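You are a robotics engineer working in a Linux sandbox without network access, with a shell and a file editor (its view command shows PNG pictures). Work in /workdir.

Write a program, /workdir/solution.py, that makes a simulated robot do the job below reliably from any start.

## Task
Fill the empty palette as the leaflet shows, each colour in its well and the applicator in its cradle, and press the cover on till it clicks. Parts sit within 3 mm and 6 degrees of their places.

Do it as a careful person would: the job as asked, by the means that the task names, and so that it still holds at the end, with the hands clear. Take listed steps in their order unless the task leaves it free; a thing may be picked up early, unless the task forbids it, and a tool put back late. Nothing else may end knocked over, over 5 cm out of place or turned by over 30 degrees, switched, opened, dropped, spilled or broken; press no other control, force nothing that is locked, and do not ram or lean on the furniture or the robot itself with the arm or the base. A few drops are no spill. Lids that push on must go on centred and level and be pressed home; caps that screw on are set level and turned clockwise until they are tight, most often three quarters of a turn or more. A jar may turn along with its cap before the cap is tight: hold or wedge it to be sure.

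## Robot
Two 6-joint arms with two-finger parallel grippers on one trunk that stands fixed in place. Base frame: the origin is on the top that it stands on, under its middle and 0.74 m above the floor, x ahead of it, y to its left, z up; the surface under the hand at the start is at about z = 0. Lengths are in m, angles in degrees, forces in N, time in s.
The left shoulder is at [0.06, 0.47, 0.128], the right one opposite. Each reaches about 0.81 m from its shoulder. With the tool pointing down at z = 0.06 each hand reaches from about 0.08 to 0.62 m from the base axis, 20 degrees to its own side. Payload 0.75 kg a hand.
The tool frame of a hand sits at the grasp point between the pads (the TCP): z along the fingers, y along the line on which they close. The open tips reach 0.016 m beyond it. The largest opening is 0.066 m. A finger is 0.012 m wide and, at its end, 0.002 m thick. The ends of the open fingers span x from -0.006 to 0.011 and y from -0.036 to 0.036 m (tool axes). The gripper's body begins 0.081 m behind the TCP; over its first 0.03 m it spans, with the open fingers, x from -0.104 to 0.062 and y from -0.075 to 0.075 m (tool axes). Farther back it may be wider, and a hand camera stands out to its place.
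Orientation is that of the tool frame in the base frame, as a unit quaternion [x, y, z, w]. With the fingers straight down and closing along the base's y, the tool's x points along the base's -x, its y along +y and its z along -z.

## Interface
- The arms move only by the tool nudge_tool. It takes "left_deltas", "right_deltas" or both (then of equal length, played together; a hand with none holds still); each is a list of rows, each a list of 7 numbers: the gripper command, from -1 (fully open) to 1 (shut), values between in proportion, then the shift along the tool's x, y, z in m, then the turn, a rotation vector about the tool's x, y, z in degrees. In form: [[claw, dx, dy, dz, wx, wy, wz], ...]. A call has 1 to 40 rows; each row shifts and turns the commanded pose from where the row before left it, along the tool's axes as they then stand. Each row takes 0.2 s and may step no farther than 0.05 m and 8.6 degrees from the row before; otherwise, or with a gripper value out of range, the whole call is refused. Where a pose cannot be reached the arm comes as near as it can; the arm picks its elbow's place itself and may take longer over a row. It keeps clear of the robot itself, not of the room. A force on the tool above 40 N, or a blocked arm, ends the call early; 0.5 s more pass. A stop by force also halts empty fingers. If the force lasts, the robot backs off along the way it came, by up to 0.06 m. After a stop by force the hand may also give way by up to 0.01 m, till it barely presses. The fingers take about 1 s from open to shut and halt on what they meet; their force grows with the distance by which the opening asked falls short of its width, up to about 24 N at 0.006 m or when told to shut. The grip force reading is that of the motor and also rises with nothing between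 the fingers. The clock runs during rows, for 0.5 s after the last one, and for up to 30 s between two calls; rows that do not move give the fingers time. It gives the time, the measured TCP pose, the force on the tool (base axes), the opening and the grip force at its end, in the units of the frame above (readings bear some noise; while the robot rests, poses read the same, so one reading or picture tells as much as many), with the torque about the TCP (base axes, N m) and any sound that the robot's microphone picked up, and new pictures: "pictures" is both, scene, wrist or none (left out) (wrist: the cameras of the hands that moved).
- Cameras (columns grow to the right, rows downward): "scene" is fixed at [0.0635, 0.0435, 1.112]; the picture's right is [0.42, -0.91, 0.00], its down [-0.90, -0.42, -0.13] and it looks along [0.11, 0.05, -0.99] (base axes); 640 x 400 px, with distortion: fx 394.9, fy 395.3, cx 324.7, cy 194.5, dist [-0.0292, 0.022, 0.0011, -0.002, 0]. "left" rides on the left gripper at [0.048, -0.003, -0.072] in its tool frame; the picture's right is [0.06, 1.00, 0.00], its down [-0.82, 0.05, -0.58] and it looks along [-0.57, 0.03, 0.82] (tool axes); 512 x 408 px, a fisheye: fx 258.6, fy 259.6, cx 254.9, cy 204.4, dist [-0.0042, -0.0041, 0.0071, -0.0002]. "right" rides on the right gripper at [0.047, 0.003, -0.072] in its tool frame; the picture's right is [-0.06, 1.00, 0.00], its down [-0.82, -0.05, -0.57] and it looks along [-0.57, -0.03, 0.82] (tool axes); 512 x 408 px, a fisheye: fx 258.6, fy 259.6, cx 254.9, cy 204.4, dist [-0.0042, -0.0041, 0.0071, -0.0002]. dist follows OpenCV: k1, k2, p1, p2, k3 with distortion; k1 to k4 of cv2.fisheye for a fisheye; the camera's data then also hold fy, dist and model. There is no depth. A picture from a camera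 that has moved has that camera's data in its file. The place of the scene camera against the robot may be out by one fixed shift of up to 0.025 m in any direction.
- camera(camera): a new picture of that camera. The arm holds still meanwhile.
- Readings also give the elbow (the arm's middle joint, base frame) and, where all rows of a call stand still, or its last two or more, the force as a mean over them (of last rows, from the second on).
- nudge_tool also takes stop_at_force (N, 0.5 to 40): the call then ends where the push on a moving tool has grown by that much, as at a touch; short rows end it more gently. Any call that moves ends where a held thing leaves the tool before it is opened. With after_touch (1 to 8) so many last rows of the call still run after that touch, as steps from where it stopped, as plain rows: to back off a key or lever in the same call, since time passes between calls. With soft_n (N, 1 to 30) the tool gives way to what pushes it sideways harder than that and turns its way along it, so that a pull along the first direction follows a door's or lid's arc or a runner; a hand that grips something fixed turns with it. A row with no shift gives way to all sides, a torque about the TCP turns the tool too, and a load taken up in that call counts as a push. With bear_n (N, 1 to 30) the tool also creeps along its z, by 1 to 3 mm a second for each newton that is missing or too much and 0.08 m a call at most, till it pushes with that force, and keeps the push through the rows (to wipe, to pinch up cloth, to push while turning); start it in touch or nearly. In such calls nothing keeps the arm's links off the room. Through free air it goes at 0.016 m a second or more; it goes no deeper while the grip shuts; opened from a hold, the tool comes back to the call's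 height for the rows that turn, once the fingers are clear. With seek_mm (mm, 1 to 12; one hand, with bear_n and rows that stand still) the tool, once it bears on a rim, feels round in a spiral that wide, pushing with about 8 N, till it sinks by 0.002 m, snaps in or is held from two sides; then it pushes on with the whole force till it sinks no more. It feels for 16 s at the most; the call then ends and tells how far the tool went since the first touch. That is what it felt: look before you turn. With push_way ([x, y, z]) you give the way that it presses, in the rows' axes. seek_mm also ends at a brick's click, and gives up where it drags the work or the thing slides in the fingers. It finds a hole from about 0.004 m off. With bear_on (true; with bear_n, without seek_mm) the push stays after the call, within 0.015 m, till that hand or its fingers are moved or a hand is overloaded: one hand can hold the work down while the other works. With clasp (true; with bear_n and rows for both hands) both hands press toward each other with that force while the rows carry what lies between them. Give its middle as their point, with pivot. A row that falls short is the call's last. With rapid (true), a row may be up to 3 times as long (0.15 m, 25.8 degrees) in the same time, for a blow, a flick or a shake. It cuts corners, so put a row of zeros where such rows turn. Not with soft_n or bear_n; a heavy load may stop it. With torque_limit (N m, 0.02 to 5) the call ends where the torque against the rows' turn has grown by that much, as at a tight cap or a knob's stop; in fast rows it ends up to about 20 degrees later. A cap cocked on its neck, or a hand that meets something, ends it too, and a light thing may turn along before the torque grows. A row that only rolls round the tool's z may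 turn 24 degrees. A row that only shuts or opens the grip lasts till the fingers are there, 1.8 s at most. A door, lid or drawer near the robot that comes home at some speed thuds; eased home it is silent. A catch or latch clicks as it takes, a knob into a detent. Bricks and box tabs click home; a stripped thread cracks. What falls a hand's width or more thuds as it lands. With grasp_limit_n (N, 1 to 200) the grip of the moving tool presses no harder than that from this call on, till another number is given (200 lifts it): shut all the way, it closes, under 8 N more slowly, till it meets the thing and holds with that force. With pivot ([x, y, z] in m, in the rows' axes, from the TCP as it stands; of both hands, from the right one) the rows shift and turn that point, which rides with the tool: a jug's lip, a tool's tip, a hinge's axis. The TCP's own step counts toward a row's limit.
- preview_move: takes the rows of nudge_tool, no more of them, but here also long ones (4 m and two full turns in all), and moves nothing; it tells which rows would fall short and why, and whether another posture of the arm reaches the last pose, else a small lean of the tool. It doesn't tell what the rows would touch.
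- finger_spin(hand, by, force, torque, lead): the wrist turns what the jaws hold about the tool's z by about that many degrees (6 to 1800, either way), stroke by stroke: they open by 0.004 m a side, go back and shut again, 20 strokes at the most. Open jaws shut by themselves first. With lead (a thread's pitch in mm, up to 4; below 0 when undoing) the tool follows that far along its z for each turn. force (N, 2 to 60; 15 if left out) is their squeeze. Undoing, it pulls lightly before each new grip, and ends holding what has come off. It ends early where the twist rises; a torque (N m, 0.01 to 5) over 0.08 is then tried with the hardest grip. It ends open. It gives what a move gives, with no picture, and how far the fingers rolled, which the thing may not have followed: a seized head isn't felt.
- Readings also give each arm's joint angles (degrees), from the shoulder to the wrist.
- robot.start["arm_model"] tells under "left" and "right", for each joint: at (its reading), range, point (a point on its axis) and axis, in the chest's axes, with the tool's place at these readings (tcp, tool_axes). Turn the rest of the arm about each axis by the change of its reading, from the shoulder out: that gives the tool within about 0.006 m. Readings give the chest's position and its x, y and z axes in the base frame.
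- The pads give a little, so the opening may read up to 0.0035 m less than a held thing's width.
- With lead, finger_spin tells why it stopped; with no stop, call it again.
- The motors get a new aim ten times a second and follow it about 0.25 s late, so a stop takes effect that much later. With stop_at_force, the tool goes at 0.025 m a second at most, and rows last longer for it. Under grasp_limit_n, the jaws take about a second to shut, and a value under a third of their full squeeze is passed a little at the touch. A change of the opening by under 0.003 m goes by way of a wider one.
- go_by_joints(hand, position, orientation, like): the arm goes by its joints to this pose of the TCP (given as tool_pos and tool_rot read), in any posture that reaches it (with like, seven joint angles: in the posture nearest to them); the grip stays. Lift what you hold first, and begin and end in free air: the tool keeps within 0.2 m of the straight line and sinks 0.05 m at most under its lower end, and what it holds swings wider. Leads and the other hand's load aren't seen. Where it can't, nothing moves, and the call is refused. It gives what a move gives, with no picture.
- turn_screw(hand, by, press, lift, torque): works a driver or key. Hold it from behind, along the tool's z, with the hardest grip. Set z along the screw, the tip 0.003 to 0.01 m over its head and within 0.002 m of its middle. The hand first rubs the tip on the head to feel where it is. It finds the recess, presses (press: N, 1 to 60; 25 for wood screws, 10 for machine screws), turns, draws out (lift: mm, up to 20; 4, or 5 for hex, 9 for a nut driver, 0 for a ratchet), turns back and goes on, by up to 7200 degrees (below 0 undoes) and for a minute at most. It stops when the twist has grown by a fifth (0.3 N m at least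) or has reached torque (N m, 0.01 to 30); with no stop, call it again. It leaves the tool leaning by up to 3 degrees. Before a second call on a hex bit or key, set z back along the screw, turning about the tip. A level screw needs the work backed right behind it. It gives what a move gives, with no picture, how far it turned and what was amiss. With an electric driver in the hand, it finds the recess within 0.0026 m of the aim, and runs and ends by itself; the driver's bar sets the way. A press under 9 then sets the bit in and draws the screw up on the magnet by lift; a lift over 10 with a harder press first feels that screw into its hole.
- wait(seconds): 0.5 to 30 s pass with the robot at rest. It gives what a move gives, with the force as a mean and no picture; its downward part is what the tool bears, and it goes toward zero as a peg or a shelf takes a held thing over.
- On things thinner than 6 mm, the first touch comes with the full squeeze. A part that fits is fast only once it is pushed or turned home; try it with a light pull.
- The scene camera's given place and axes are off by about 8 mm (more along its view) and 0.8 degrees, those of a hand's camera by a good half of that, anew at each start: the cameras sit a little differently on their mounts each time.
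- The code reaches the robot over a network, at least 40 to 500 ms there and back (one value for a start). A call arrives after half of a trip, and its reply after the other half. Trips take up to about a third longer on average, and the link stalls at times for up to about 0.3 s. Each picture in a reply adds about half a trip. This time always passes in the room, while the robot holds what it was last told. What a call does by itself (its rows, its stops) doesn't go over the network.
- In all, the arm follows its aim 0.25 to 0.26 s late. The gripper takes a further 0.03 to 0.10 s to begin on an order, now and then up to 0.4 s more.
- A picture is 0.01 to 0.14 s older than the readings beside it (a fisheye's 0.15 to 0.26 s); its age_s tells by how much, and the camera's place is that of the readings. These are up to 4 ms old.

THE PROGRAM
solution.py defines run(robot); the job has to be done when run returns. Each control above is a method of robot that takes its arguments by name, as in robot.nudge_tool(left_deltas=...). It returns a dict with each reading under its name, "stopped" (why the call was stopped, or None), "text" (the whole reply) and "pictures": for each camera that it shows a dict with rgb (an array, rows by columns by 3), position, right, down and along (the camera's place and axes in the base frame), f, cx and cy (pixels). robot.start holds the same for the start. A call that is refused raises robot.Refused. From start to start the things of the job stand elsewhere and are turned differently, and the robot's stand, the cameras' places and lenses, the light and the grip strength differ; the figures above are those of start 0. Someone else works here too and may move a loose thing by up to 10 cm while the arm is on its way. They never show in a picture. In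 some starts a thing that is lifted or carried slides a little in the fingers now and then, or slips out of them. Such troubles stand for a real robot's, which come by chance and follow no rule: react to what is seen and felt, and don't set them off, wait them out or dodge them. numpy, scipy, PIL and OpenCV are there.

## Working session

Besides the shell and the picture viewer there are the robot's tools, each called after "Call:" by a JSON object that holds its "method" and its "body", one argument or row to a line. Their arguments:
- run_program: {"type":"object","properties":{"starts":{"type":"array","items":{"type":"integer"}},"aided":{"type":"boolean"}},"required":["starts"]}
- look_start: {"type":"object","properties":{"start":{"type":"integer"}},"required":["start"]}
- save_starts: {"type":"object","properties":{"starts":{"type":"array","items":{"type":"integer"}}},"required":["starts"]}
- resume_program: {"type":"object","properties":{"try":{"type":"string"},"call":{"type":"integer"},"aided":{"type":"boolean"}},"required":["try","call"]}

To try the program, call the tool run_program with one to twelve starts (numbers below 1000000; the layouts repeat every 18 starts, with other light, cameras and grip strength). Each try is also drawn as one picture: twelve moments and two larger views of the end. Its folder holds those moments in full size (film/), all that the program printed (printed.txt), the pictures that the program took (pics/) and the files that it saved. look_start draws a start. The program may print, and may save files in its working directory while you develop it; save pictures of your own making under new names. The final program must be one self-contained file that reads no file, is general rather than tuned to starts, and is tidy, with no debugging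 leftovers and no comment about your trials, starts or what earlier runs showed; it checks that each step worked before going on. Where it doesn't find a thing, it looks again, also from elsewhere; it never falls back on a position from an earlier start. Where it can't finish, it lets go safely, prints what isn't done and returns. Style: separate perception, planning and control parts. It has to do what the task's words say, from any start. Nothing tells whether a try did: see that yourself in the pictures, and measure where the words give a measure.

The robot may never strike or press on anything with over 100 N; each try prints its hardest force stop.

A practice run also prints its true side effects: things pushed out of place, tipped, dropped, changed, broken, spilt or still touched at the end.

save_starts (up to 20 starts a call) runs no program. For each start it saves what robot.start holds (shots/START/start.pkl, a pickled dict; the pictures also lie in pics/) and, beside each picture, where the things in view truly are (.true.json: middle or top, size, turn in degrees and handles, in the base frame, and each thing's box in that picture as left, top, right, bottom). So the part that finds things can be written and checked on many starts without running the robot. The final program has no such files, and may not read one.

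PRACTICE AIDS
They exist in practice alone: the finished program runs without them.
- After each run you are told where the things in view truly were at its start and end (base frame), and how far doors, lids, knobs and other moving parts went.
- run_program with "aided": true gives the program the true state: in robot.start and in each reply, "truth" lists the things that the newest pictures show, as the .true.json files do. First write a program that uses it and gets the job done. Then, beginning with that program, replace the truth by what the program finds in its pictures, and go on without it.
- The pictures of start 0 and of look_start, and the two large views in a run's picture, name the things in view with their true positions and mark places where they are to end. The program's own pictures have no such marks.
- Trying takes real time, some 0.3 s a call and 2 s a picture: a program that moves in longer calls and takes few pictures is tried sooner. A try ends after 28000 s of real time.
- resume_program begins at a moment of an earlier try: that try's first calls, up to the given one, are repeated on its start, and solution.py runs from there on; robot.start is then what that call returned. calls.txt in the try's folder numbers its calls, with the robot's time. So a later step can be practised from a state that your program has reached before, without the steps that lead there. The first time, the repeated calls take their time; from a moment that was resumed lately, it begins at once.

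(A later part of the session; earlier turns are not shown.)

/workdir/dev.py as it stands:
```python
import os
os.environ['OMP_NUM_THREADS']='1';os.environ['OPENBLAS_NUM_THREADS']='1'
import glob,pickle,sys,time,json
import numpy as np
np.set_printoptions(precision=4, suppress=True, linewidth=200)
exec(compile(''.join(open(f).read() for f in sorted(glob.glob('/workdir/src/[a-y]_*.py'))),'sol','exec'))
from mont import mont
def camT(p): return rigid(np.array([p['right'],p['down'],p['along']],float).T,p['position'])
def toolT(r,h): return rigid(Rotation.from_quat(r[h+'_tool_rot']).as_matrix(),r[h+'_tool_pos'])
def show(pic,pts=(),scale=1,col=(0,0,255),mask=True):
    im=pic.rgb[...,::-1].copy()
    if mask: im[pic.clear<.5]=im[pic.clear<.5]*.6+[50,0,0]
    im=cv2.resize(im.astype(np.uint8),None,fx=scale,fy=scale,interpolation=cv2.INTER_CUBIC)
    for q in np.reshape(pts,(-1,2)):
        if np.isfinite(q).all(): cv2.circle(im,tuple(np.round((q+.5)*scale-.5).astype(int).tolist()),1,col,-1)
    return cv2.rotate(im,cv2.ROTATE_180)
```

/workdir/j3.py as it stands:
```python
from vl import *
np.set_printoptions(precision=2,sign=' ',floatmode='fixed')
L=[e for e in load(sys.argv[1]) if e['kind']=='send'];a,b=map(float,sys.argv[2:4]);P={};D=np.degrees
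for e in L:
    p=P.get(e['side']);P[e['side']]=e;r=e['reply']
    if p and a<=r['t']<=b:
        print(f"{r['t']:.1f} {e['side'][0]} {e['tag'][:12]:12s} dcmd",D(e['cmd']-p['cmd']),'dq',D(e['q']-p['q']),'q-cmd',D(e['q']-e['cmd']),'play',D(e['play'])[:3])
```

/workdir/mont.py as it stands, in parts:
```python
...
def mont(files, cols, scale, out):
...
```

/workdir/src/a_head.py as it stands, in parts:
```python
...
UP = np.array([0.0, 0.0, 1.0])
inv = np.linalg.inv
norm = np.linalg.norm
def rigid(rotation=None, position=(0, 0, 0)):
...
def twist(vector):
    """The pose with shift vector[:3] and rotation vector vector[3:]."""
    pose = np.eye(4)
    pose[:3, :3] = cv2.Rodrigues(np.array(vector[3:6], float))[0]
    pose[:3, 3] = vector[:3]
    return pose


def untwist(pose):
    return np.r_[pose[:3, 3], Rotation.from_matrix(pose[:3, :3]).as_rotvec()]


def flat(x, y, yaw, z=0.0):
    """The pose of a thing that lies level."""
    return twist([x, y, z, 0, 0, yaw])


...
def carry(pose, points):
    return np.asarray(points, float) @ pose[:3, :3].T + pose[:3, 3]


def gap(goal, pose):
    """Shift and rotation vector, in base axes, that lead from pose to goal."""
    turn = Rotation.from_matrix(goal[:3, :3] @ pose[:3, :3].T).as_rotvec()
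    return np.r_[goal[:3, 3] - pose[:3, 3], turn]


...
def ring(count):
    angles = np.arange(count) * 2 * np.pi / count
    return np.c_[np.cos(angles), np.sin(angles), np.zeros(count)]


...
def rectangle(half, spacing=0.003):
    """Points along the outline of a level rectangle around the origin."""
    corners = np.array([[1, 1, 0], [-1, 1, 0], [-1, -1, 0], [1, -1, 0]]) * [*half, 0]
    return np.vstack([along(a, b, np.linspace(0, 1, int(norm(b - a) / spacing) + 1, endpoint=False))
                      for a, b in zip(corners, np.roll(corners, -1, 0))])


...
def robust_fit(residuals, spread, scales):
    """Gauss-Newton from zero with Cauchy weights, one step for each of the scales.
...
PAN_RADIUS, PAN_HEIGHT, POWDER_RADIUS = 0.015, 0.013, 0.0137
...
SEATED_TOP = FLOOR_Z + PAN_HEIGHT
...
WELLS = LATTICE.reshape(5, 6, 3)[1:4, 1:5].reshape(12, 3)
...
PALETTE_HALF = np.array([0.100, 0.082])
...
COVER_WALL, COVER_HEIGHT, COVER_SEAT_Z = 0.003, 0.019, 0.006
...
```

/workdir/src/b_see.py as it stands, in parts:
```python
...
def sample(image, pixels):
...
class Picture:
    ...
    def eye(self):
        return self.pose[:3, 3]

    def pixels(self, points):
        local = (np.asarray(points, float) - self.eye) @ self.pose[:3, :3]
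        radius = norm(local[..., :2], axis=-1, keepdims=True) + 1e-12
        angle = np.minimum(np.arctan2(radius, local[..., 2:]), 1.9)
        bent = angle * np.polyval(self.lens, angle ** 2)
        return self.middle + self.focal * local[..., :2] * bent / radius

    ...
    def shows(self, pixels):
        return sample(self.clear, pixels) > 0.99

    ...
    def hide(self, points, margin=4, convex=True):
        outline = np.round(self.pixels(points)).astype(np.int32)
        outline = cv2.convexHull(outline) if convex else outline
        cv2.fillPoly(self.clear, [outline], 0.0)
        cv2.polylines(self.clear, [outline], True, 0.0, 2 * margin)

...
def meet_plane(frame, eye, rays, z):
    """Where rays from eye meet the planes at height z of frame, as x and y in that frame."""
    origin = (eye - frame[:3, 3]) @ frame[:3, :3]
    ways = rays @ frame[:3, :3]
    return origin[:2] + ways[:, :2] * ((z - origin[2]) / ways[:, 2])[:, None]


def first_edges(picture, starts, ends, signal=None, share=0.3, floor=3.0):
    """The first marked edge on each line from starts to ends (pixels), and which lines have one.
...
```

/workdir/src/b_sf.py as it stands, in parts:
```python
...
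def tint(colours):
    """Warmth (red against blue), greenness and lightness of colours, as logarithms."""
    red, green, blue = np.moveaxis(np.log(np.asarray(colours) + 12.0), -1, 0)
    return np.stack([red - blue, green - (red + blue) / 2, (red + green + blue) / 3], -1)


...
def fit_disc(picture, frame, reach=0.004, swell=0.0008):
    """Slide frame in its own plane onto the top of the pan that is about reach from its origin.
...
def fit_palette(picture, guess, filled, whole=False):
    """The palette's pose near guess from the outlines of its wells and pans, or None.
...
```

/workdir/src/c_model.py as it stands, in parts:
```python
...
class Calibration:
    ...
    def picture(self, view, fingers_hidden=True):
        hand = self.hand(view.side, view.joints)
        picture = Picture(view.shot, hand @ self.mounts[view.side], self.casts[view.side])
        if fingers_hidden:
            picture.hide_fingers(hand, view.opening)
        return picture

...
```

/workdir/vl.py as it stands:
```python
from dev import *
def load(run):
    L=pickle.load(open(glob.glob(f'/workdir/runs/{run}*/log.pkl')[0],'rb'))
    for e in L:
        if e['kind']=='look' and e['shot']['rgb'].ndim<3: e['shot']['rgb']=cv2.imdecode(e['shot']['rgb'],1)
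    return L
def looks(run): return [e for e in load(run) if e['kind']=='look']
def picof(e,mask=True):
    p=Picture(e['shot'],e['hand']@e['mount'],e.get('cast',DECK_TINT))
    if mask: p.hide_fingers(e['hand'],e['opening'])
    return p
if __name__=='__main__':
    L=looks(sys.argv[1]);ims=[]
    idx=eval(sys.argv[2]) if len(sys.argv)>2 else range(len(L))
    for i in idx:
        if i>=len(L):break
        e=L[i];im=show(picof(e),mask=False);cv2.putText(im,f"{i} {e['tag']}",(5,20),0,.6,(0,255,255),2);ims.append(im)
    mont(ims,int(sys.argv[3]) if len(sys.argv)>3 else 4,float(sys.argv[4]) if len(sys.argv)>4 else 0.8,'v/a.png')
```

View /workdir/v/a.png

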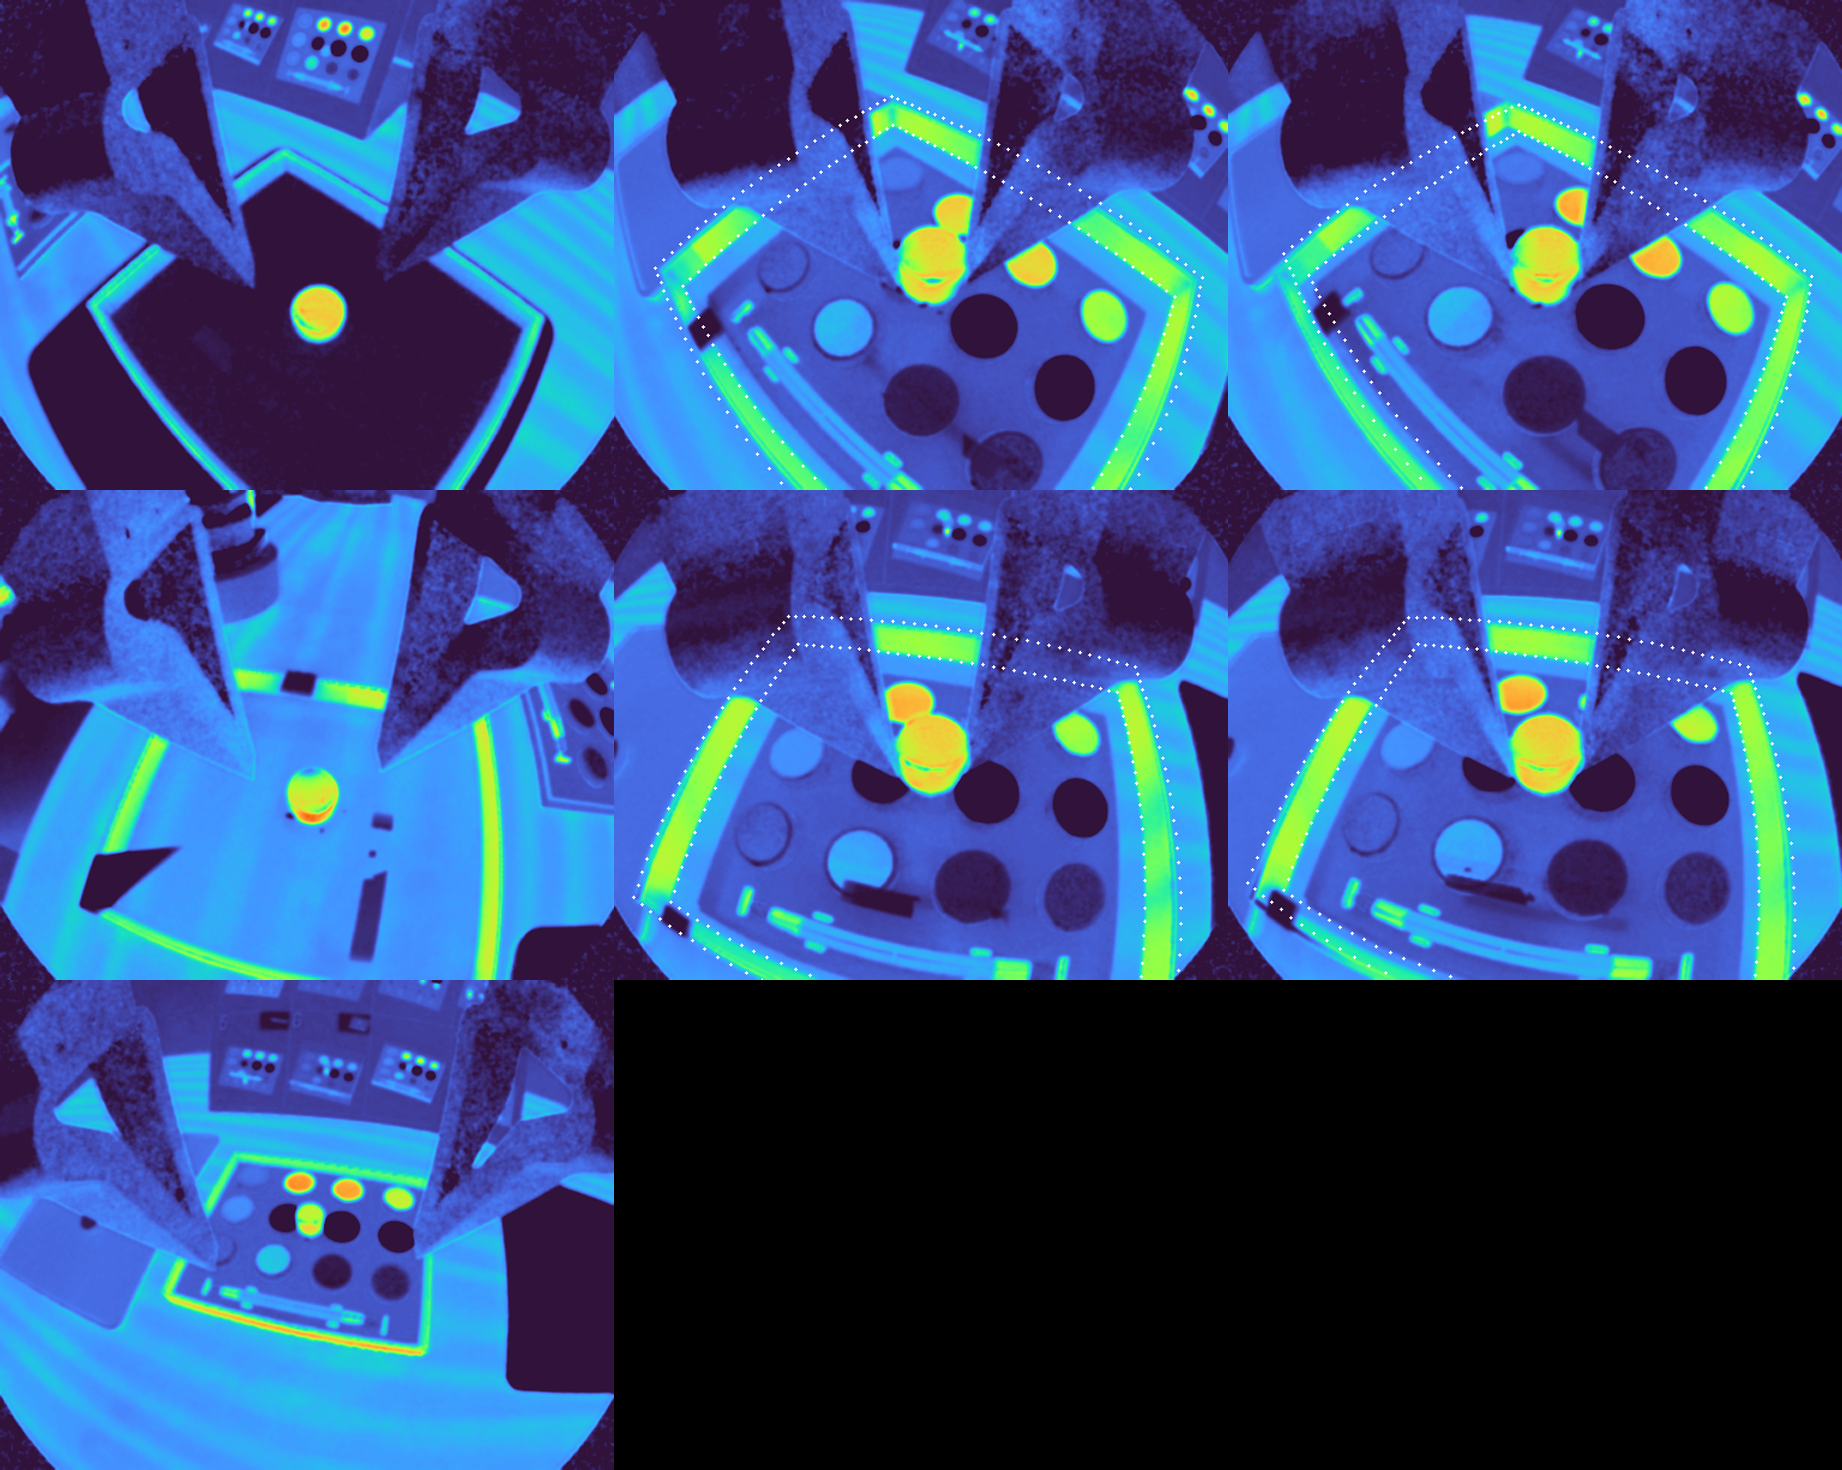

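```bash
cd /workdir && ls runs && cat > k2.py <<'E'
from vl import *
np.set_printoptions(precision=1, suppress=True, linewidth=220)
MM=np.array([1e3,1e3,1e3,57.3,57.3,57.3])
def fit2(picture, guess, spread, reaches, dbg=None):
    half = PALETTE_HALF - COVER_WALL
    outline = rectangle(half, 0.004)
    outline = outline[np.min(np.abs(outline[:, :2]) / half, 1) < 0.85]
    normals = np.sign(outline) * (np.abs(outline) > [*(half - 1e-6), 1])
    offsets = np.sum(outline * normals, 1)
    gold = 100 * tint(cv2.GaussianBlur(picture.rgb, (0, 0), 0.8))[..., 0]
    pose = guess
    for reach in reaches:
        inside = normals @ carry(inv(pose), picture.eye) < offsets
        heights = np.where(inside, 0.0, COVER_HEIGHT)
        starts, ends = (picture.pixels(carry(pose, outline + heights[:, None] * UP + way * reach * normals))
                        for way in (1, -1))
        found, valid = first_edges(picture, starts, ends, -gold, share=0.5, floor=4.0)
        if valid.sum() < 25:
            return None
        rays = picture.rays(found[valid])
        def misfit(x):
            met = meet_plane(pose @ twist(x), picture.eye, rays, heights[valid])
            return np.sum(met * normals[valid, :2], 1) - offsets[valid]
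        x, error, info = robust_fit(misfit, spread, np.geomspace(reach / 2, max(reach / 10, 0.0006), 5))
        pose = pose @ twist(x)
    fitting = normals[valid][np.abs(error) < 0.0015]
    expected = np.sum(picture.shows(starts) & picture.shows(ends))
    print('      n',len(fitting),expected,np.abs(fitting[:, :2]).sum(0),'rms',np.median(np.abs(error))*1e3,'sd',np.sqrt(np.diag(inv(info)))*MM)
    if dbg is not None: dbg.append(found[valid])
    return pose
if __name__=='__main__':
  L=looks('014');ims=[]
  for grp in ([111,112,113,114,115,116,117],[120,121]):
    ih=L[grp[0]]['in_hand'];print('start',untwist(ih@twist([0,0,0,0,np.pi,0]))*MM)
    for i in grp:
        e=L[i];p=picof(e);d=[]
        r=fit2(p,e['hand']@ih,[0.004]*3+[0.03]*3,(0.008,0.004),d)
        g=gap(r,e['hand']@ih)
        print(i,(inv(e['hand'])@r)[:3,3]*1e3,'rot in hand',e['hand'][:3,:3].T@g[3:]*57.3)
        ims.append(show(p,d[0],1))
  mont(ims,3,1.2,'v/a.png')
E
python k2.py
```

```text
002_start1
003_start0
004_start1
004_start12
005_start0
006_start0
007_start15
008_start8
009_start8
010_start100
010_start101
010_start102
011_start103
011_start104
011_start105
011_start106
011_start107
011_start108
011_start109
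011_start110
011_start111
011_start112
011_start113
011_start114
012_start1
013_start1
014_start1
start [ -0.    0.   41.3   0.5  -0.4 -45.5]
      n 64 69 [24. 40.] rms 0.08211729931721645 sd [0.3 0.2 0.1 0.2 0.2 0.2]
111 [-0.7 -0.2 42.5] rot in hand [-0.1  0.  -0.1]
      n 69 69 [24. 45.] rms 0.12202750178647026 sd [0.3 0.2 0.1 0.2 0.2 0.1]
112 [-0.8 -0.6 42.7] rot in hand [-0.2 -0.1 -0.2]
      n 64 68 [24. 40.] rms 0.06752461196676829 sd [0.3 0.2 0.2 0.2 0.2 0.2]
113 [-1.5  0.6 41.9] rot in hand [-1.5 -2.1 -1.2]
      n 63 68 [24. 39.] rms 0.06763197811628097 sd [0.3 0.2 0.2 0.2 0.2 0.2]
114 [-1.5  0.5 41.9] rot in hand [-1.4 -2.2 -1.2]
      n 63 68 [25. 38.] rms 0.09154280884384608 sd [0.3 0.2 0.1 0.2 0.2 0.2]
115 [-1.6 -0.2 42.3] rot in hand [ 0.2 -4.1 -1.1]
      n 62 67 [24. 38.] rms 0.07059876078941568 sd [0.3 0.2 0.2 0.2 0.2 0.2]
116 [-2.1 -0.2 41.9] rot in hand [-0.  -3.7 -0.9]
      n 64 68 [22. 42.] rms 0.054663650457184576 sd [0.4 0.4 0.4 0.5 0.2 0.2]
117 [-2.4 -0.5 41.2] rot in hand [ 0.5 -4.3 -1.3]
start [  0.    0.   40.6   0.2  -0.2 -75. ]
      n 70 69 [49. 21.] rms 0.09759592016277824 sd [1.  0.2 0.2 0.2 0.6 0.1]
120 [ 0.4  0.4 40.2] rot in hand [-0.1  0.1  0.1]
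      n 71 69 [49. 22.] rms 0.12273621000227775 sd [1.  0.2 0.2 0.2 0.7 0.1]
121 [-0.   0.6 40.3] rot in hand [0.1 0.2 0.2]
```

```bash
cd /workdir && cat > k3.py <<'E'
from vl import *
np.set_printoptions(precision=1, suppress=True, linewidth=220)
L=load('014');last=None
for e in L:
    tr=e.get('truth') if e['kind']=='look' else e.get('reply',{}).get('truth') if e['kind']=='send' else None
    for t in tr or []:
        if t['name'].startswith('purple'):
            s=(t['centre'],t['foot_top_z'],t['tilt'])
            if s!=last: print(e['kind'],e.get('n'),e['tag'],s)
            last=s
E
python k3.py | tail -12; python vl.py 014 "[47,48,49,52,53,54]" 3 1.2
```

```text
send None steady<open<let_go ([0.356, -0.047, 0.018], [0.011, 0.025], 1)
send None open<let_go<seat ([0.356, -0.047, 0.016], [0.007, 0.025], 9)
send None open<let_go<seat ([0.355, -0.045, 0.014], [0.007, 0.02], 0)
send None push<press_cover<seat ([0.355, -0.045, 0.013], [0.007, 0.02], 0)
send None push<press_cover<seat ([0.356, -0.045, 0.013], [0.007, 0.02], 0)
send None rise<recover<<module> ([0.356, -0.045, 0.014], [0.007, 0.02], 0)
send None push<press_cover<seat ([0.356, -0.045, 0.013], [0.007, 0.02], 0)
send None rise<recover<<module> ([0.356, -0.045, 0.014], [0.007, 0.02], 0)
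send None push<press_cover<seat ([0.356, -0.045, 0.013], [0.007, 0.02], 0)
send None push<press_cover<seat ([0.356, -0.044, 0.013], [0.007, 0.02], 0)
send None rise<recover<<module> ([0.356, -0.044, 0.014], [0.007, 0.02], 0)
send None steady<open<let_go ([0.355, -0.045, 0.014], [0.007, 0.02], 0)
```

View /workdir/v/a.png

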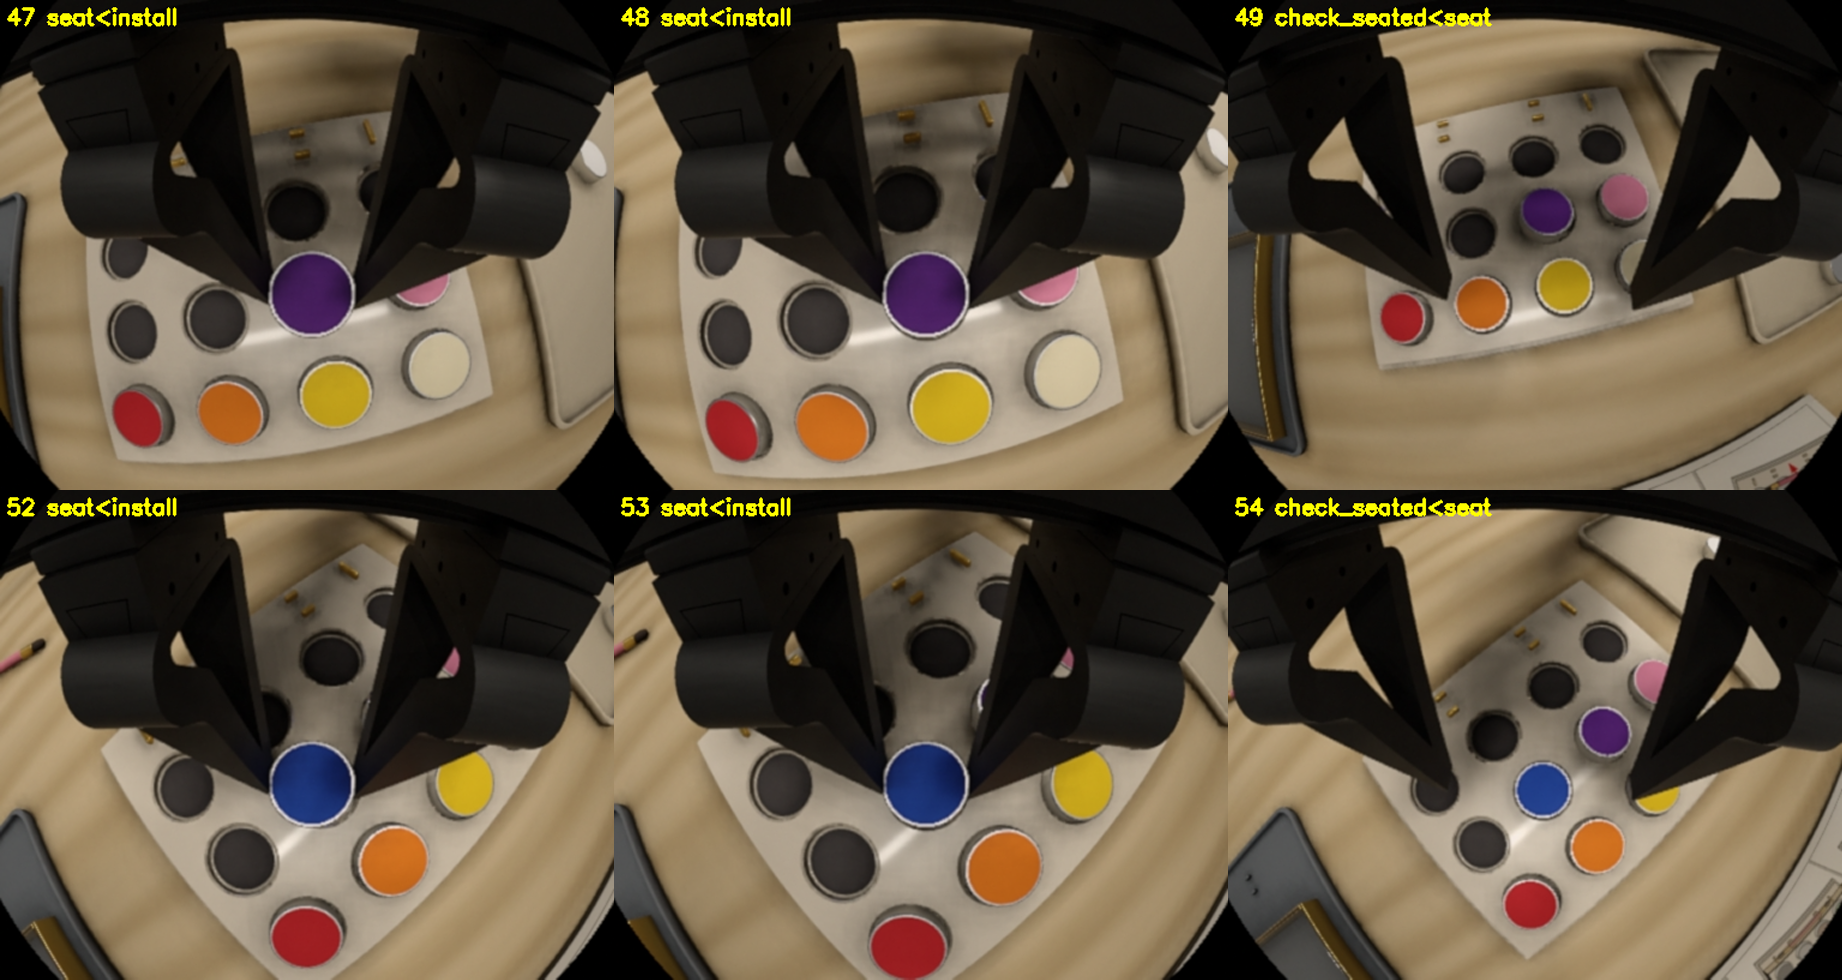

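```bash
cd /workdir && cat > k3.py <<'E'
from vl import *
np.set_printoptions(precision=1, suppress=True, linewidth=220)
L=load('014');last=None
for e in L:
    tr=e.get('truth') if e['kind']=='look' else e.get('reply',{}).get('truth') if e['kind']=='send' else None
    for t in tr or []:
        if t['name'].startswith('purple'):
            s=(t['centre'],t['foot_top_z'],t['tilt'])
            if s!=last and e['reply']['t']<420: print(e['kind'],e['reply']['t'],e['tag'],s)
            last=s
for e in L:
    if e['kind']!='look' or not 46<e['n']<110 or not e['tag'].startswith(('seat','check')): continue
    p=picof(e);pal=flat(*e['state'][:3])
    if e['in_hand'] is not None: p.hide(carry(e['hand']@e['in_hand'], np.vstack([PAN_RADIUS * ring(16) + z * UP for z in (0, -.013)])),3)
    f=fit_palette(p,pal,e['filled'])
    if not f: continue
    s=f"{e['n']:3d} {e['t']:4.0f} "
    for w in range(12):
        if not e['filled'][w]: continue
        seat=f[0]@rigid(None,WELLS[w]+SEATED_TOP*UP);r,sup=fit_disc(p,seat)
        o=(inv(seat)@r)[:2,3]*1e3;eye=carry(inv(seat),p.eye);sl=-eye[:2]/eye[2]
        s+='     -    ' if sup<.6 else f'{o[0]:4.1f},{o[1]:4.1f} '
        if w==5: s+=f'({sl[0]:4.1f},{sl[1]:4.1f}) '
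    print(s)
E
python k3.py
```

```text
send 2.0 park<use<survey ([0.251, 0.119, 0.011], [0.004, 0.017], 0)
send 282.9 rise<pick<install ([0.25, 0.121, 0.03], [0.023, 0.037], 1)
send 286.5 view<view<seat ([0.356, -0.046, 0.035], [0.029, 0.042], 0)
send 288.4 view<view<seat ([0.355, -0.046, 0.019], [0.012, 0.026], 1)
send 289.6 go<seat<install ([0.354, -0.044, 0.019], [0.012, 0.025], 1)
send 290.6 go<seat<install ([0.354, -0.045, 0.019], [0.012, 0.026], 1)
send 291.6 go<seat<install ([0.354, -0.045, 0.019], [0.013, 0.026], 1)
send 293.6 lower<press_in<seat ([0.356, -0.047, 0.017], [0.01, 0.023], 1)
send 294.6 steady<open<let_go ([0.356, -0.047, 0.018], [0.011, 0.025], 1)
send 295.8 open<let_go<seat ([0.356, -0.047, 0.016], [0.007, 0.025], 9)
 47  286  0.7,-0.3  0.2,-0.2 -0.7, 0.1  0.7,-0.0      -    
 48  288  0.6,-0.3  0.3,-0.2 -0.7, 0.1  0.6,-0.1      -    
 49  300      -     0.2,-0.1 -0.9, 0.2  0.2,-0.0  0.8, 0.4  0.2,-0.7 (-0.1,-0.4) 
 52  322      -         -    -0.8,-0.0  0.3,-0.1      -         -    (-0.4,-0.1) 
 53  324      -         -    -0.8, 0.0  0.3,-0.2      -         -    (-0.5,-0.1) 
 54  332      -         -    -0.8,-0.1  0.3,-0.3      -    -0.4,-0.0 (-0.3,-0.1)  0.1, 0.2 
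 62  399      -         -         -     0.4, 0.2  0.3,-0.3      -    (-0.7, 0.1) -0.0, 0.0 
 63  401      -         -         -     0.4,-0.1  0.2,-0.1 -1.5,-0.4 (-0.8, 0.2)  0.1, 0.0 
 64  412      -         -    -0.5,-0.1  0.4,-0.0      -         -    (-0.6, 0.7)  0.2, 0.2  0.1, 0.1 
 67  430      -         -         -         -         -         -    ( 0.3, 0.4) -0.1, 0.4  0.2,-0.3 
 68  431      -         -         -         -         -         -    ( 0.3, 0.5) -0.1, 0.3      -    
 69  443 -0.0, 0.1      -         -         -     0.2,-0.0 -0.1, 1.8 (-0.1, 0.9)      -         -    -0.2,-0.2 
 72  462      -         -         -     0.1,-0.3 -0.0, 0.1  0.4, 0.6 ( 0.0, 0.3)  0.0, 0.2  0.6,-0.1      -    
 73  463      -         -         -     0.0,-0.4 -0.1,-0.2  0.3, 0.5 ( 0.0, 0.3) -0.1, 0.1  0.6, 0.0      -    
 74  472  1.7, 0.0  0.1,-0.3 -1.0, 0.0  0.6,-0.1      -    -0.6, 0.0 ( 0.0,-0.2)  0.1, 0.3      -    -0.2,-0.4  0.4,-0.1 
 77  487 -0.0, 0.1  0.1,-0.5 -0.7, 0.3      -         -         -    (-0.4, 0.3)  0.1, 0.2  0.4,-0.4      -         -    
 78  489      -     0.2,-0.4 -0.6, 0.1      -         -         -    (-0.5, 0.3)  0.2, 0.2  0.4,-0.4      -         -    
 79  500      -         -    -1.2, 0.0  0.1, 0.1      -         -    (-0.4, 0.1) -0.3, 0.2  0.3,-0.2 -0.2,-0.8  0.2, 0.2  0.2, 0.3 
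 85  554      -         -         -    -0.1,-0.1      -         -    (-0.7, 0.5)      -     0.1,-0.1 -0.2,-0.6  0.0, 0.2 -0.1, 0.2 
 86  556      -         -         -    -0.1,-0.2      -         -    (-0.9, 0.6)      -     0.3,-0.0 -0.5,-0.6 -0.1, 0.2  0.0, 0.2 
 87  564      -         -    -0.6,-0.0  0.5, 0.0      -         -    (-0.6, 1.0)  0.1,-0.0  0.3,-0.0      -         -     0.3,-0.0 -0.8, 0.4 
 90  580      -         -    -0.6,-0.2      -         -         -    (-0.5, 0.8) -0.2, 0.2  1.1, 0.2      -         -     0.2,-0.0 -0.2,-0.1 
 91  582      -         -    -0.6,-0.2      -         -         -    (-0.6, 0.8) -0.1, 0.2  0.8,-0.2      -         -     0.3, 0.1 -0.5,-0.2 
 92  591      -         -         -     0.1,-0.1  0.3,-0.3 -0.9,-0.5 (-1.0, 0.5)      -         -    -0.5,-0.6  0.2, 0.2  0.3, 0.7 -0.3,-0.0 
 97  613      -         -    -0.6, 0.1  0.2,-0.3      -         -    (-0.5, 0.7) -0.1, 0.2  0.6,-0.1      -         -     0.4, 0.0 -0.6,-0.2 
 98  615      -         -    -0.6,-0.3      -         -         -    (-0.5, 0.8) -0.1, 0.2  0.9, 0.1      -         -     0.2, 0.0 -0.3,-0.1 
 99  624      -         -         -     0.1,-0.0  0.4,-0.3 -0.9,-0.7 (-1.0, 0.5)      -         -    -0.5,-0.5  0.2, 0.1  0.2, 0.7 -0.3, 0.0 
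104  645      -         -    -0.7, 0.2  0.1,-0.3      -         -    (-0.5, 0.7) -0.1, 0.3  0.4,-0.2      -         -     0.6, 0.1 -0.6,-0.1 
105  647      -         -    -0.6,-0.4      -         -         -    (-0.5, 0.8) -0.1, 0.3  0.9,-0.3      -         -     0.2, 0.1 -0.4,-0.2 
106  658      -         -         -     0.1,-0.0  0.2,-0.2      -    (-1.0, 0.5)      -         -    -0.7,-0.7  0.2, 0.1  0.4, 0.8 -0.4,-0.1 
```

```bash
cd /workdir && grep -l "seek_mm\|bear_n" *.py src_old/* runs/*/calls.txt runs/*/*.py 2>/dev/null; ls runs/014_start1 | head; sed -n 1,12p runs/014_start1/calls.txt | cut -c1-200; cat j2.py; grep -n "29[0-6]\.[0-9]" runs/014_start1/calls.txt | cut -c1-150
```

```text
x1.py
runs/005_start0/solution.py
runs/006_start0/solution.py
runs/007_start15/solution.py
calls.txt
film
film.png
log.pkl
pics
printed.txt
solution.py
1 2.0 s nudge_tool
2 5.4 s nudge_tool
3 7.7 s nudge_tool
4 10.6 s nudge_tool
5 12.6 s nudge_tool
6 15.7 s nudge_tool
7 18.2 s nudge_tool
8 20.8 s nudge_tool
9 24.0 s nudge_tool
10 28.1 s nudge_tool
11 30.9 s nudge_tool
12 33.2 s nudge_tool
from vl import *
np.set_printoptions(precision=1)
L=load(sys.argv[1]);name=sys.argv[2]+' eyeshadow pan';a,b=map(float,sys.argv[3:5])
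for e in L:
    if e['kind']=='send' and a<=e['reply']['t']<=b:
        r=e['reply'];t=[t for t in r.get('truth') or [] if t['name']==name];H=e['hand'];tip=carry(H,[0,0,TIP_Z])
        print(f"{r['t']:.1f} {e['side'][0]} {e['tag'][:26]:26s} tip",tip*1e3,'op',r[e['side']+'_opening'],'F',r[e['side']+'_wrist_force'],*( (np.array(t[0]['centre'])*1e3,t[0]['foot_top_z'],t[0]['tilt']) if t else ()))
122:122 290.6 s nudge_tool
123:123 291.6 s nudge_tool
124:124 293.6 s nudge_tool
125:125 294.6 s nudge_tool
126:126 295.8 s nudge_tool
```

```bash
cd /workdir && grep -n -B8 -A8 "seek_mm\|bear_n" x1.py | cut -c1-200; python j2.py 014 purple 283 300; python j3.py 014 286 296 | cut -c1-250; cat runs/005_start0/printed.txt | cut -c1-200 | tail -30
```

```text
57-            print('   pan rel seat',gap(f,seat)[:3]*1e3,'tilt',np.degrees((P[:3,:3].T@f[:3,2])[:2]))
58-            def goal(up):
59-                G=A.hand.copy();G[:3,3]+=seat[:3,3]-f[:3,3]+up*UP+[off,0,0];return G
60-            if up is None:break
61-            G=goal(up);print('   reached',A.go(G,0.0003,tries=5,step=.01),gap(G,A.hand)[:3]*1e3)
62-        G=goal(-0.002)
63-        if k<5: A.follow(A.line(G,0.002),free=False,hold=2)
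64-        else:
65:            A.follow(A.line(goal(0.004),0.002),free=False);A.send([],hold=2,bear_n=8,seek_mm=5);print(A.reply['text'][:300],A.reply['text'][-500:])
66-        print('   pressed',gap(G,A.hand)[:3]*1e3,A.reading('wrist_force'),[l for l in A.reply['text'].split('\n') if 'sound' in l or 'click' in l])
67-        pic=A.look(tag='pressed');f,s=fit_disc(pic,A.hand@held,[.003]*3+[.05,.05,1e-4])
68-        pic.hide(carry(f,np.vstack([ring(16)*PAN_RADIUS,ring(16)*PAN_RADIUS-PAN_HEIGHT*UP])),3);fh=inv(A.hand)@f
69-        P,_=see_palette(A,filled,'pressed',pic);f=A.hand@fh
70-        if P is not None: print('   OFF',off,'pan rel seat',gap(f,P@rigid(None,WELLS[w]+.021*UP))[:3]*1e3,'tilt',np.degrees((P[:3,:3].T@f[:3,2])[:2]))
71-        A.open_to(0.037);print([l for l in A.reply['text'].split('\n') if 'sound' in l or 'click' in l]);A.go(shifted(A.hand,0.04*UP),step=.01)
72-        filled[w]=True
73-        P,pic=see_palette(A,filled,'after');P=cal.palette if P is None else P;seat=P@rigid(None,WELLS[w]+.021*UP);f,s=fit_disc(pic,seat,[.003]*3+[.1,.1,1e-4])
286.5 l view<view<seat             tip [352.5 -45.6  36.1] op 0.0276 F [0.4, -0.9, 1.1] [356. -46.  35.] [0.029, 0.042] 0
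288.4 l view<view<seat             tip [351.8 -44.7  20.5] op 0.0276 F [1.1, -2.2, 1.9] [355. -46.  19.] [0.012, 0.026] 1
289.6 l go<seat<install            tip [351.2 -42.1  20.5] op 0.0276 F [-0.3, 0.9, -0.4] [354. -44.  19.] [0.012, 0.025] 1
290.6 l go<seat<install            tip [351.6 -43.5  21.2] op 0.0276 F [0.7, -2.7, -0.5] [354. -45.  19.] [0.012, 0.026] 1
291.6 l go<seat<install            tip [351.  -44.   22.1] op 0.0276 F [0.8, -1.4, -1.2] [354. -45.  19.] [0.013, 0.026] 1
293.6 l lower<press_in<seat        tip [352.8 -45.6  18.8] op 0.0276 F [-2.3, 1.4, 9.4] [356. -47.  17.] [0.01, 0.023] 1
294.6 l steady<open<let_go         tip [353.2 -46.5  20.4] op 0.0276 F [0.1, -0.2, -1.2] [356. -47.  18.] [0.011, 0.025] 1
295.8 l open<let_go<seat           tip [353.3 -46.9  20.2] op 0.0367 F [0.0, -1.3, -0.3] [356. -47.  16.] [0.007, 0.025] 9
297.6 l rise<let_go<seat           tip [353.2 -48.1  44.5] op 0.0367 F [1.3, -0.7, -1.9] [356. -47.  16.] [0.007, 0.025] 9
300.0 l view<view<check_seated     tip [400.8 -59.   73.4] op 0.0657 F [-3.1, 7.4, -1.7] [356. -47.  16.] [0.007, 0.025] 9
286.5 l view<view<se dcmd [ -7.25  28.31 -46.98   6.56   5.71 -43.77] dq [ -7.02  27.27 -47.90   6.90   5.99 -44.34] q-cmd [ 0.20  0.19 -0.39 -0.32  0.35 -0.11] play [ 0.25  0.52  0.35]
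288.4 l view<view<se dcmd [ 0.66  0.60  1.75 -0.73 -2.14  0.99] dq [ 0.19  0.69  2.03 -0.91 -2.55  0.84] q-cmd [-0.27  0.29 -0.11 -0.49 -0.05 -0.27] play [ 0.25  0.52  0.35]
289.6 l go<seat<inst dcmd [ 0.00 -1.22  0.10  0.00  0.00  0.29] dq [ 0.03 -0.01  0.02 -0.08  0.67  0.43] q-cmd [-0.24  1.49 -0.18 -0.58  0.62 -0.14] play [ 0.24  0.52  0.35]
290.6 l go<seat<inst dcmd [ 0.00 -0.16  0.00  0.00 -0.11  0.00] dq [ 0.01  0.02 -0.11 -0.04 -0.26  0.08] q-cmd [-0.23  1.67 -0.29 -0.62  0.47 -0.06] play [ 0.24  0.56  0.35]
291.6 l go<seat<inst dcmd [ 0.00 -0.18 -0.00  0.00 -0.16  0.00] dq [ 0.08 -0.08 -0.00  0.00  0.01 -0.00] q-cmd [-0.15  1.77 -0.29 -0.62  0.64 -0.06] play [ 0.24  0.56  0.35]
293.6 l lower<press_ dcmd [-0.45  1.77  0.93 -0.32 -1.65  0.39] dq [-0.11  0.29  0.19 -0.16 -1.03 -0.02] q-cmd [ 0.19  0.29 -1.03 -0.46  1.26 -0.47] play [ 0.24  0.56  0.35]
294.6 l steady<open< dcmd [ 0.21 -0.92 -1.10  0.14  0.86 -0.74] dq [ 0.01 -0.01 -0.26 -0.02  0.10 -0.18] q-cmd [-0.01  1.20 -0.19 -0.62  0.50  0.09] play [ 0.24  0.56  0.35]
295.8 l open<let_go< dcmd [ 0.00  0.00  0.00  0.00  0.00  0.00] dq [-0.00 -0.00  0.07 -0.00 -0.21  0.01] q-cmd [-0.02  1.20 -0.11 -0.63  0.30  0.10] play [ 0.24  0.56  0.35]
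Traceback (most recent call last):
  File "solution.py", line 707, in run
    try: main(robot)
         ~~~~^^^^^^^
  File "solution.py", line 716, in main
    A.go(hand_pose(p[:3],D(p[3]),D(p[4])),0.01);shots.append(A.shoot())
                                                             ~~~~~~~^^
  File "solution.py", line 668, in shoot
    self.take(self.robot.camera(camera=self.side))
    ~~~~~~~~~^^^^^^^^^^^^^^^^^^^^^^^^^^^^^^^^^^^^^
  File "solution.py", line 576, in take
    tool = rigid(Rotation.from_quat(self.reading("tool_rot")).as_matrix(), self.reading("tool_pos"))
                                    ~~~~~~~~~~~~^^^^^^^^^^^^
  File "solution.py", line 580, in reading
    return self.reply[f"{self.side}_{name}"]
           ~~~~~~~~~~^^^^^^^^^^^^^^^^^^^^^^^
KeyError: 'left_tool_rot'
```

```bash
cd /workdir && cat runs/007_start15/printed.txt | cut -c1-420 | tail -42
```

```text
after innov [ 0.45  0.58 -0.15 -0.03 -0.19 -0.09]
   AFTER 1.0 [ 0.62 -1.21 -3.61] [ 0.18 -0.34] [([0.36, -0.004, 0.014], 0)]
orange eyeshadow pan 0.06 moved [-4.19 -0.8  -4.91] 1.0
orange eyeshadow pan 0.022 moved [-0.25  0.39  3.7 ] 1.0
grasp err [-0.56  1.07 -0.85]
opening 0.0282 13.4
held 0.525 [-0.01  0.32  0.76 -2.16 -1.86 -0.01]
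over innov [-0.07  0.52  0.1   0.13 -0.2  -0.13]
   pan rel seat [-0.22  0.66 26.32] tilt [-1.05 -1.98]
   reached False [-0.09 -0.26 -0.69]
held 0.55 [-0.59  1.29  2.5   2.67  1.5   0.01]
over innov [-0.2   0.29  0.04  0.22 -0.24 -0.03]
   pan rel seat [ 2.21  1.24 11.61] tilt [1.25 0.19]
   reached False [-0.16 -1.14  0.77]
held 0.575 [ 0.11 -0.7  -1.09 -2.2  -0.11 -0.01]
over innov [ 0.18 -0.04  0.05  0.05 -0.03 -0.06]
   pan rel seat [3.62 0.77 4.09] tilt [-0.92 -0.53]
t: 337.2
left_tool_pos: [0.3209, -0.0571, 0.0321]
left_tool_rot: [0.499, 0.863, -0.053, 0.053]
left_wrist_force: [-1.3, -3.1, 10.5]
left_mean force: [-1.32, -0.87, 9.31]
left_ft_torque: [0.23, -0.05, -0.06]
left_opening: 0.0287
left_grasp_force: 13.5
left_joint angles: [63.0, 48.3, 0.0, 52.0, 2.0, 7 t_mean force: [-0.02, -0.03, -0.01]
right_ft_torque: [-0.01, 0.01, 0.0]
right_opening: 0.0662
right_grasp_force: 0.0
right_joint angles: [4.5, -22.8, 0.0, 108.4, -0.2, 94.0, 0.4]
right_elbow: [-0.0018, -0.4751, 0.4271]
left joints allow a turn about the tool's z of: [170.0, -170.0]
the left tool went since the first touch: [0.0016, 0.001, -0.0022]
chest position: [-0.0001, -0.0001, 0.1281]
chest axes: [[1.0, 0.0, 0.0001], [0.0, 1.0, 0.0], [-0.0001, 0.0, 1.0]]
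stops so far: 1, the hardest at 42 N
   pressed [-2.45 -1.1  -3.76] [-1.3, -3.1, 10.5] []
pressed innov [-2.27  3.98 -0.2   0.38  0.12  0.36]
   OFF 0.003 pan rel seat [ 1.46 -1.38  2.24] tilt [-6.53 -4.4 ]
[]
after innov [-0.36  0.44 -0.34  0.29 -0.08 -0.04]
   AFTER 1.0 [ 1.33 -0.79 -3.42] [ 1.18 -0.66] [([0.321, -0.046, 0.014], 0)]
```

```bash
cd /workdir && cat > k4.py <<'E'
from vl import *
np.set_printoptions(precision=2, suppress=True, linewidth=220)
TIP=np.radians(9)
def outline_scores(picture, poses, radii=(POWDER_RADIUS,PAN_RADIUS),wts=(1,.5)):
    ways=ring(36);tot=0
    for r,w in zip(radii,wts):
        inner,outer=(picture.pixels(np.einsum('pij,kj->pki',poses[:,:3,:3],ways*(r+d))+poses[:,None,:3,3]) for d in (-.0004,.0004))
        a,b=sample(picture.rgb,inner),sample(picture.rgb,outer)
        ch=norm(np.log((a+25)/(b+25)),axis=-1)
        ok=(picture.shows(inner)&picture.shows(outer)).all(0)
        tot=tot+w*(np.sqrt(ch)*ok).sum(1)
    return tot,ok.mean()
def hyps():
    sh=[s for s in product(np.arange(-.0016,.00161,.0004),repeat=2) if norm(s)<.0017]
    lv=[flat(*s,0) for s in sh]
    tp=[twist([*s,PAN_RADIUS*TIP,*(TIP*w)]) for w in ring(12) for s in sh]
    return np.array(lv),np.array(tp)
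LV,TP=hyps()
def test(p,seat):
    s,ok=outline_scores(p,seat@np.vstack([LV,TP]))
    return s,ok
if __name__=='__main__':
  L=load('014')
  for e in L:
    if e['kind']!='look' or not 18<e['n']<110 or not e['tag'].startswith(('check','find')): continue
    p=picof(e);pal=flat(*e['state'][:3])
    if e['in_hand'] is not None: p.hide(carry(e['hand']@e['in_hand'], np.vstack([PAN_RADIUS * ring(16) + z * UP for z in (0, -.013)])),3)
    f=fit_palette(p,pal,e['filled'])
    if not f: continue
    s=f"{e['n']:3d} {e['t']:4.0f} "
    for w in range(12):
        if not e['filled'][w]: continue
        seat=f[0]@rigid(None,WELLS[w]+SEATED_TOP*UP);sc,ok=test(p,seat)
        eye=carry(inv(seat),p.eye);sl=norm(eye[:2])/eye[2]
        s+='     -     ' if ok<.7 else f'{100*np.log(sc[len(LV):].max()/sc[:len(LV)].max()):4.0f}({sl:3.1f})  '
    print(s)
E
python k4.py
```

```text
 21  108    0(0.6)  
 26  142    9(0.4)     1(0.1)  
 31  174   -5(0.6)     2(0.4)     1(0.1)  
 39  236  -17(1.6)    -8(1.3)    -2(1.0)     0(0.7)  
 44  271    7(0.4)       -          -          -       -4(0.6)  
 49  300      -        1(0.1)     4(0.2)     3(0.5)    -5(0.5)     6(0.4)  
 54  332      -          -        2(0.2)     6(0.3)       -        6(0.3)     3(0.1)  
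 64  412      -          -       -8(1.0)   -10(1.0)       -          -       -2(0.8)     2(0.7)  
 69  443  -11(1.2)       -          -          -       -4(0.9)       -          -          -       -4(0.7)  
 74  472   -4(0.3)     1(0.0)     3(0.3)    -1(0.6)       -        1(0.2)       -          -          -       -3(0.5)  
 79  500      -          -        3(0.4)     0(0.4)       -          -        2(0.2)     4(0.2)       -        6(0.5)    10(0.2)  
 87  564      -          -      -14(1.3)   -16(1.3)       -          -      -10(1.1)    -7(1.0)       -          -       -3(0.8)     6(0.7)  
 92  591      -          -          -          -        0(1.4)       -          -          -       -8(1.3)    -6(1.0)    -7(0.7)     7(0.4)  
 93  594   -4(1.0)    -1(0.8)     1(0.6)     3(0.6)    -2(0.8)    -1(0.6)     2(0.4)    -1(0.3)       -        2(0.5)     4(0.2)     0(0.1)  
 94  597      -        0(0.7)     0(0.6)       -          -        4(0.5)     2(0.4)     2(0.5)     3(0.5)     2(0.3)     8(0.2)     4(0.3)  
 99  624      -          -          -       -7(0.9)     1(1.4)       -          -          -       -6(1.3)    -5(1.0)    -8(0.7)     6(0.4)  
100  627   -7(0.9)    -1(0.7)       -        2(0.6)    -3(0.8)    -1(0.6)     2(0.4)     0(0.3)       -        2(0.5)     2(0.2)    -0(0.1)  
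101  630      -       -1(0.7)     2(0.6)       -          -        3(0.5)     1(0.4)     1(0.5)     3(0.5)     1(0.3)     3(0.2)     5(0.3)  
106  658      -          -          -          -       -4(1.4)       -          -          -       -8(1.3)    -6(1.0)    -8(0.7)     6(0.4)  
107  661   -6(0.9)    -1(0.7)     0(0.6)     2(0.6)    -3(0.8)    -0(0.6)     4(0.4)     1(0.3)       -        2(0.5)     4(0.2)     1(0.1)  
108  664      -       -0(0.7)     2(0.6)       -          -        2(0.5)     1(0.4)     2(0.5)     4(0.5)     2(0.3)     7(0.2)     6(0.3)  
```

```bash
cd /workdir && cat > k5.py <<'E'
from vl import *
L=looks('014');ims=[]
for n,w in [(49,5),(69,5),(63,5),(72,5),(93,5),(69,4),(21,0),(26,0),(31,0),(69,0),(74,0),(79,10),(87,10),(87,11),(79,6)]:
    e=L[n];p=picof(e);pal=flat(*e['state'][:3])
    if e['in_hand'] is not None: p.hide(carry(e['hand']@e['in_hand'], np.vstack([PAN_RADIUS * ring(16) + z * UP for z in (0, -.013)])),3)
    f=fit_palette(p,pal,e['filled']);seat=f[0]@rigid(None,WELLS[w]+SEATED_TOP*UP)
    st=.00015;x,y=np.meshgrid(*[np.arange(-.027,.027,st)]*2);px=p.pixels(carry(seat,np.stack([x,y,0*x],-1))).astype(np.float32)
    im=cv2.remap(e['shot']['rgb'][...,::-1].copy(),px[...,0],px[...,1],cv2.INTER_CUBIC)
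    for r in (POWDER_RADIUS,PAN_RADIUS):
        for q in ring(24)*r: cv2.circle(im,tuple(np.round((q[:2]+.027)/st).astype(int).tolist()),1,(0,255,0),-1)
    eye=carry(inv(seat),p.eye);cv2.putText(im,f"{n} w{w} eye {eye[0]/eye[2]:.1f},{eye[1]/eye[2]:.1f}",(5,18),0,.6,(0,255,255),2);ims.append(im)
mont(ims,5,1,'v/a.png')
E
python k5.py
```

```text
(no output)
```

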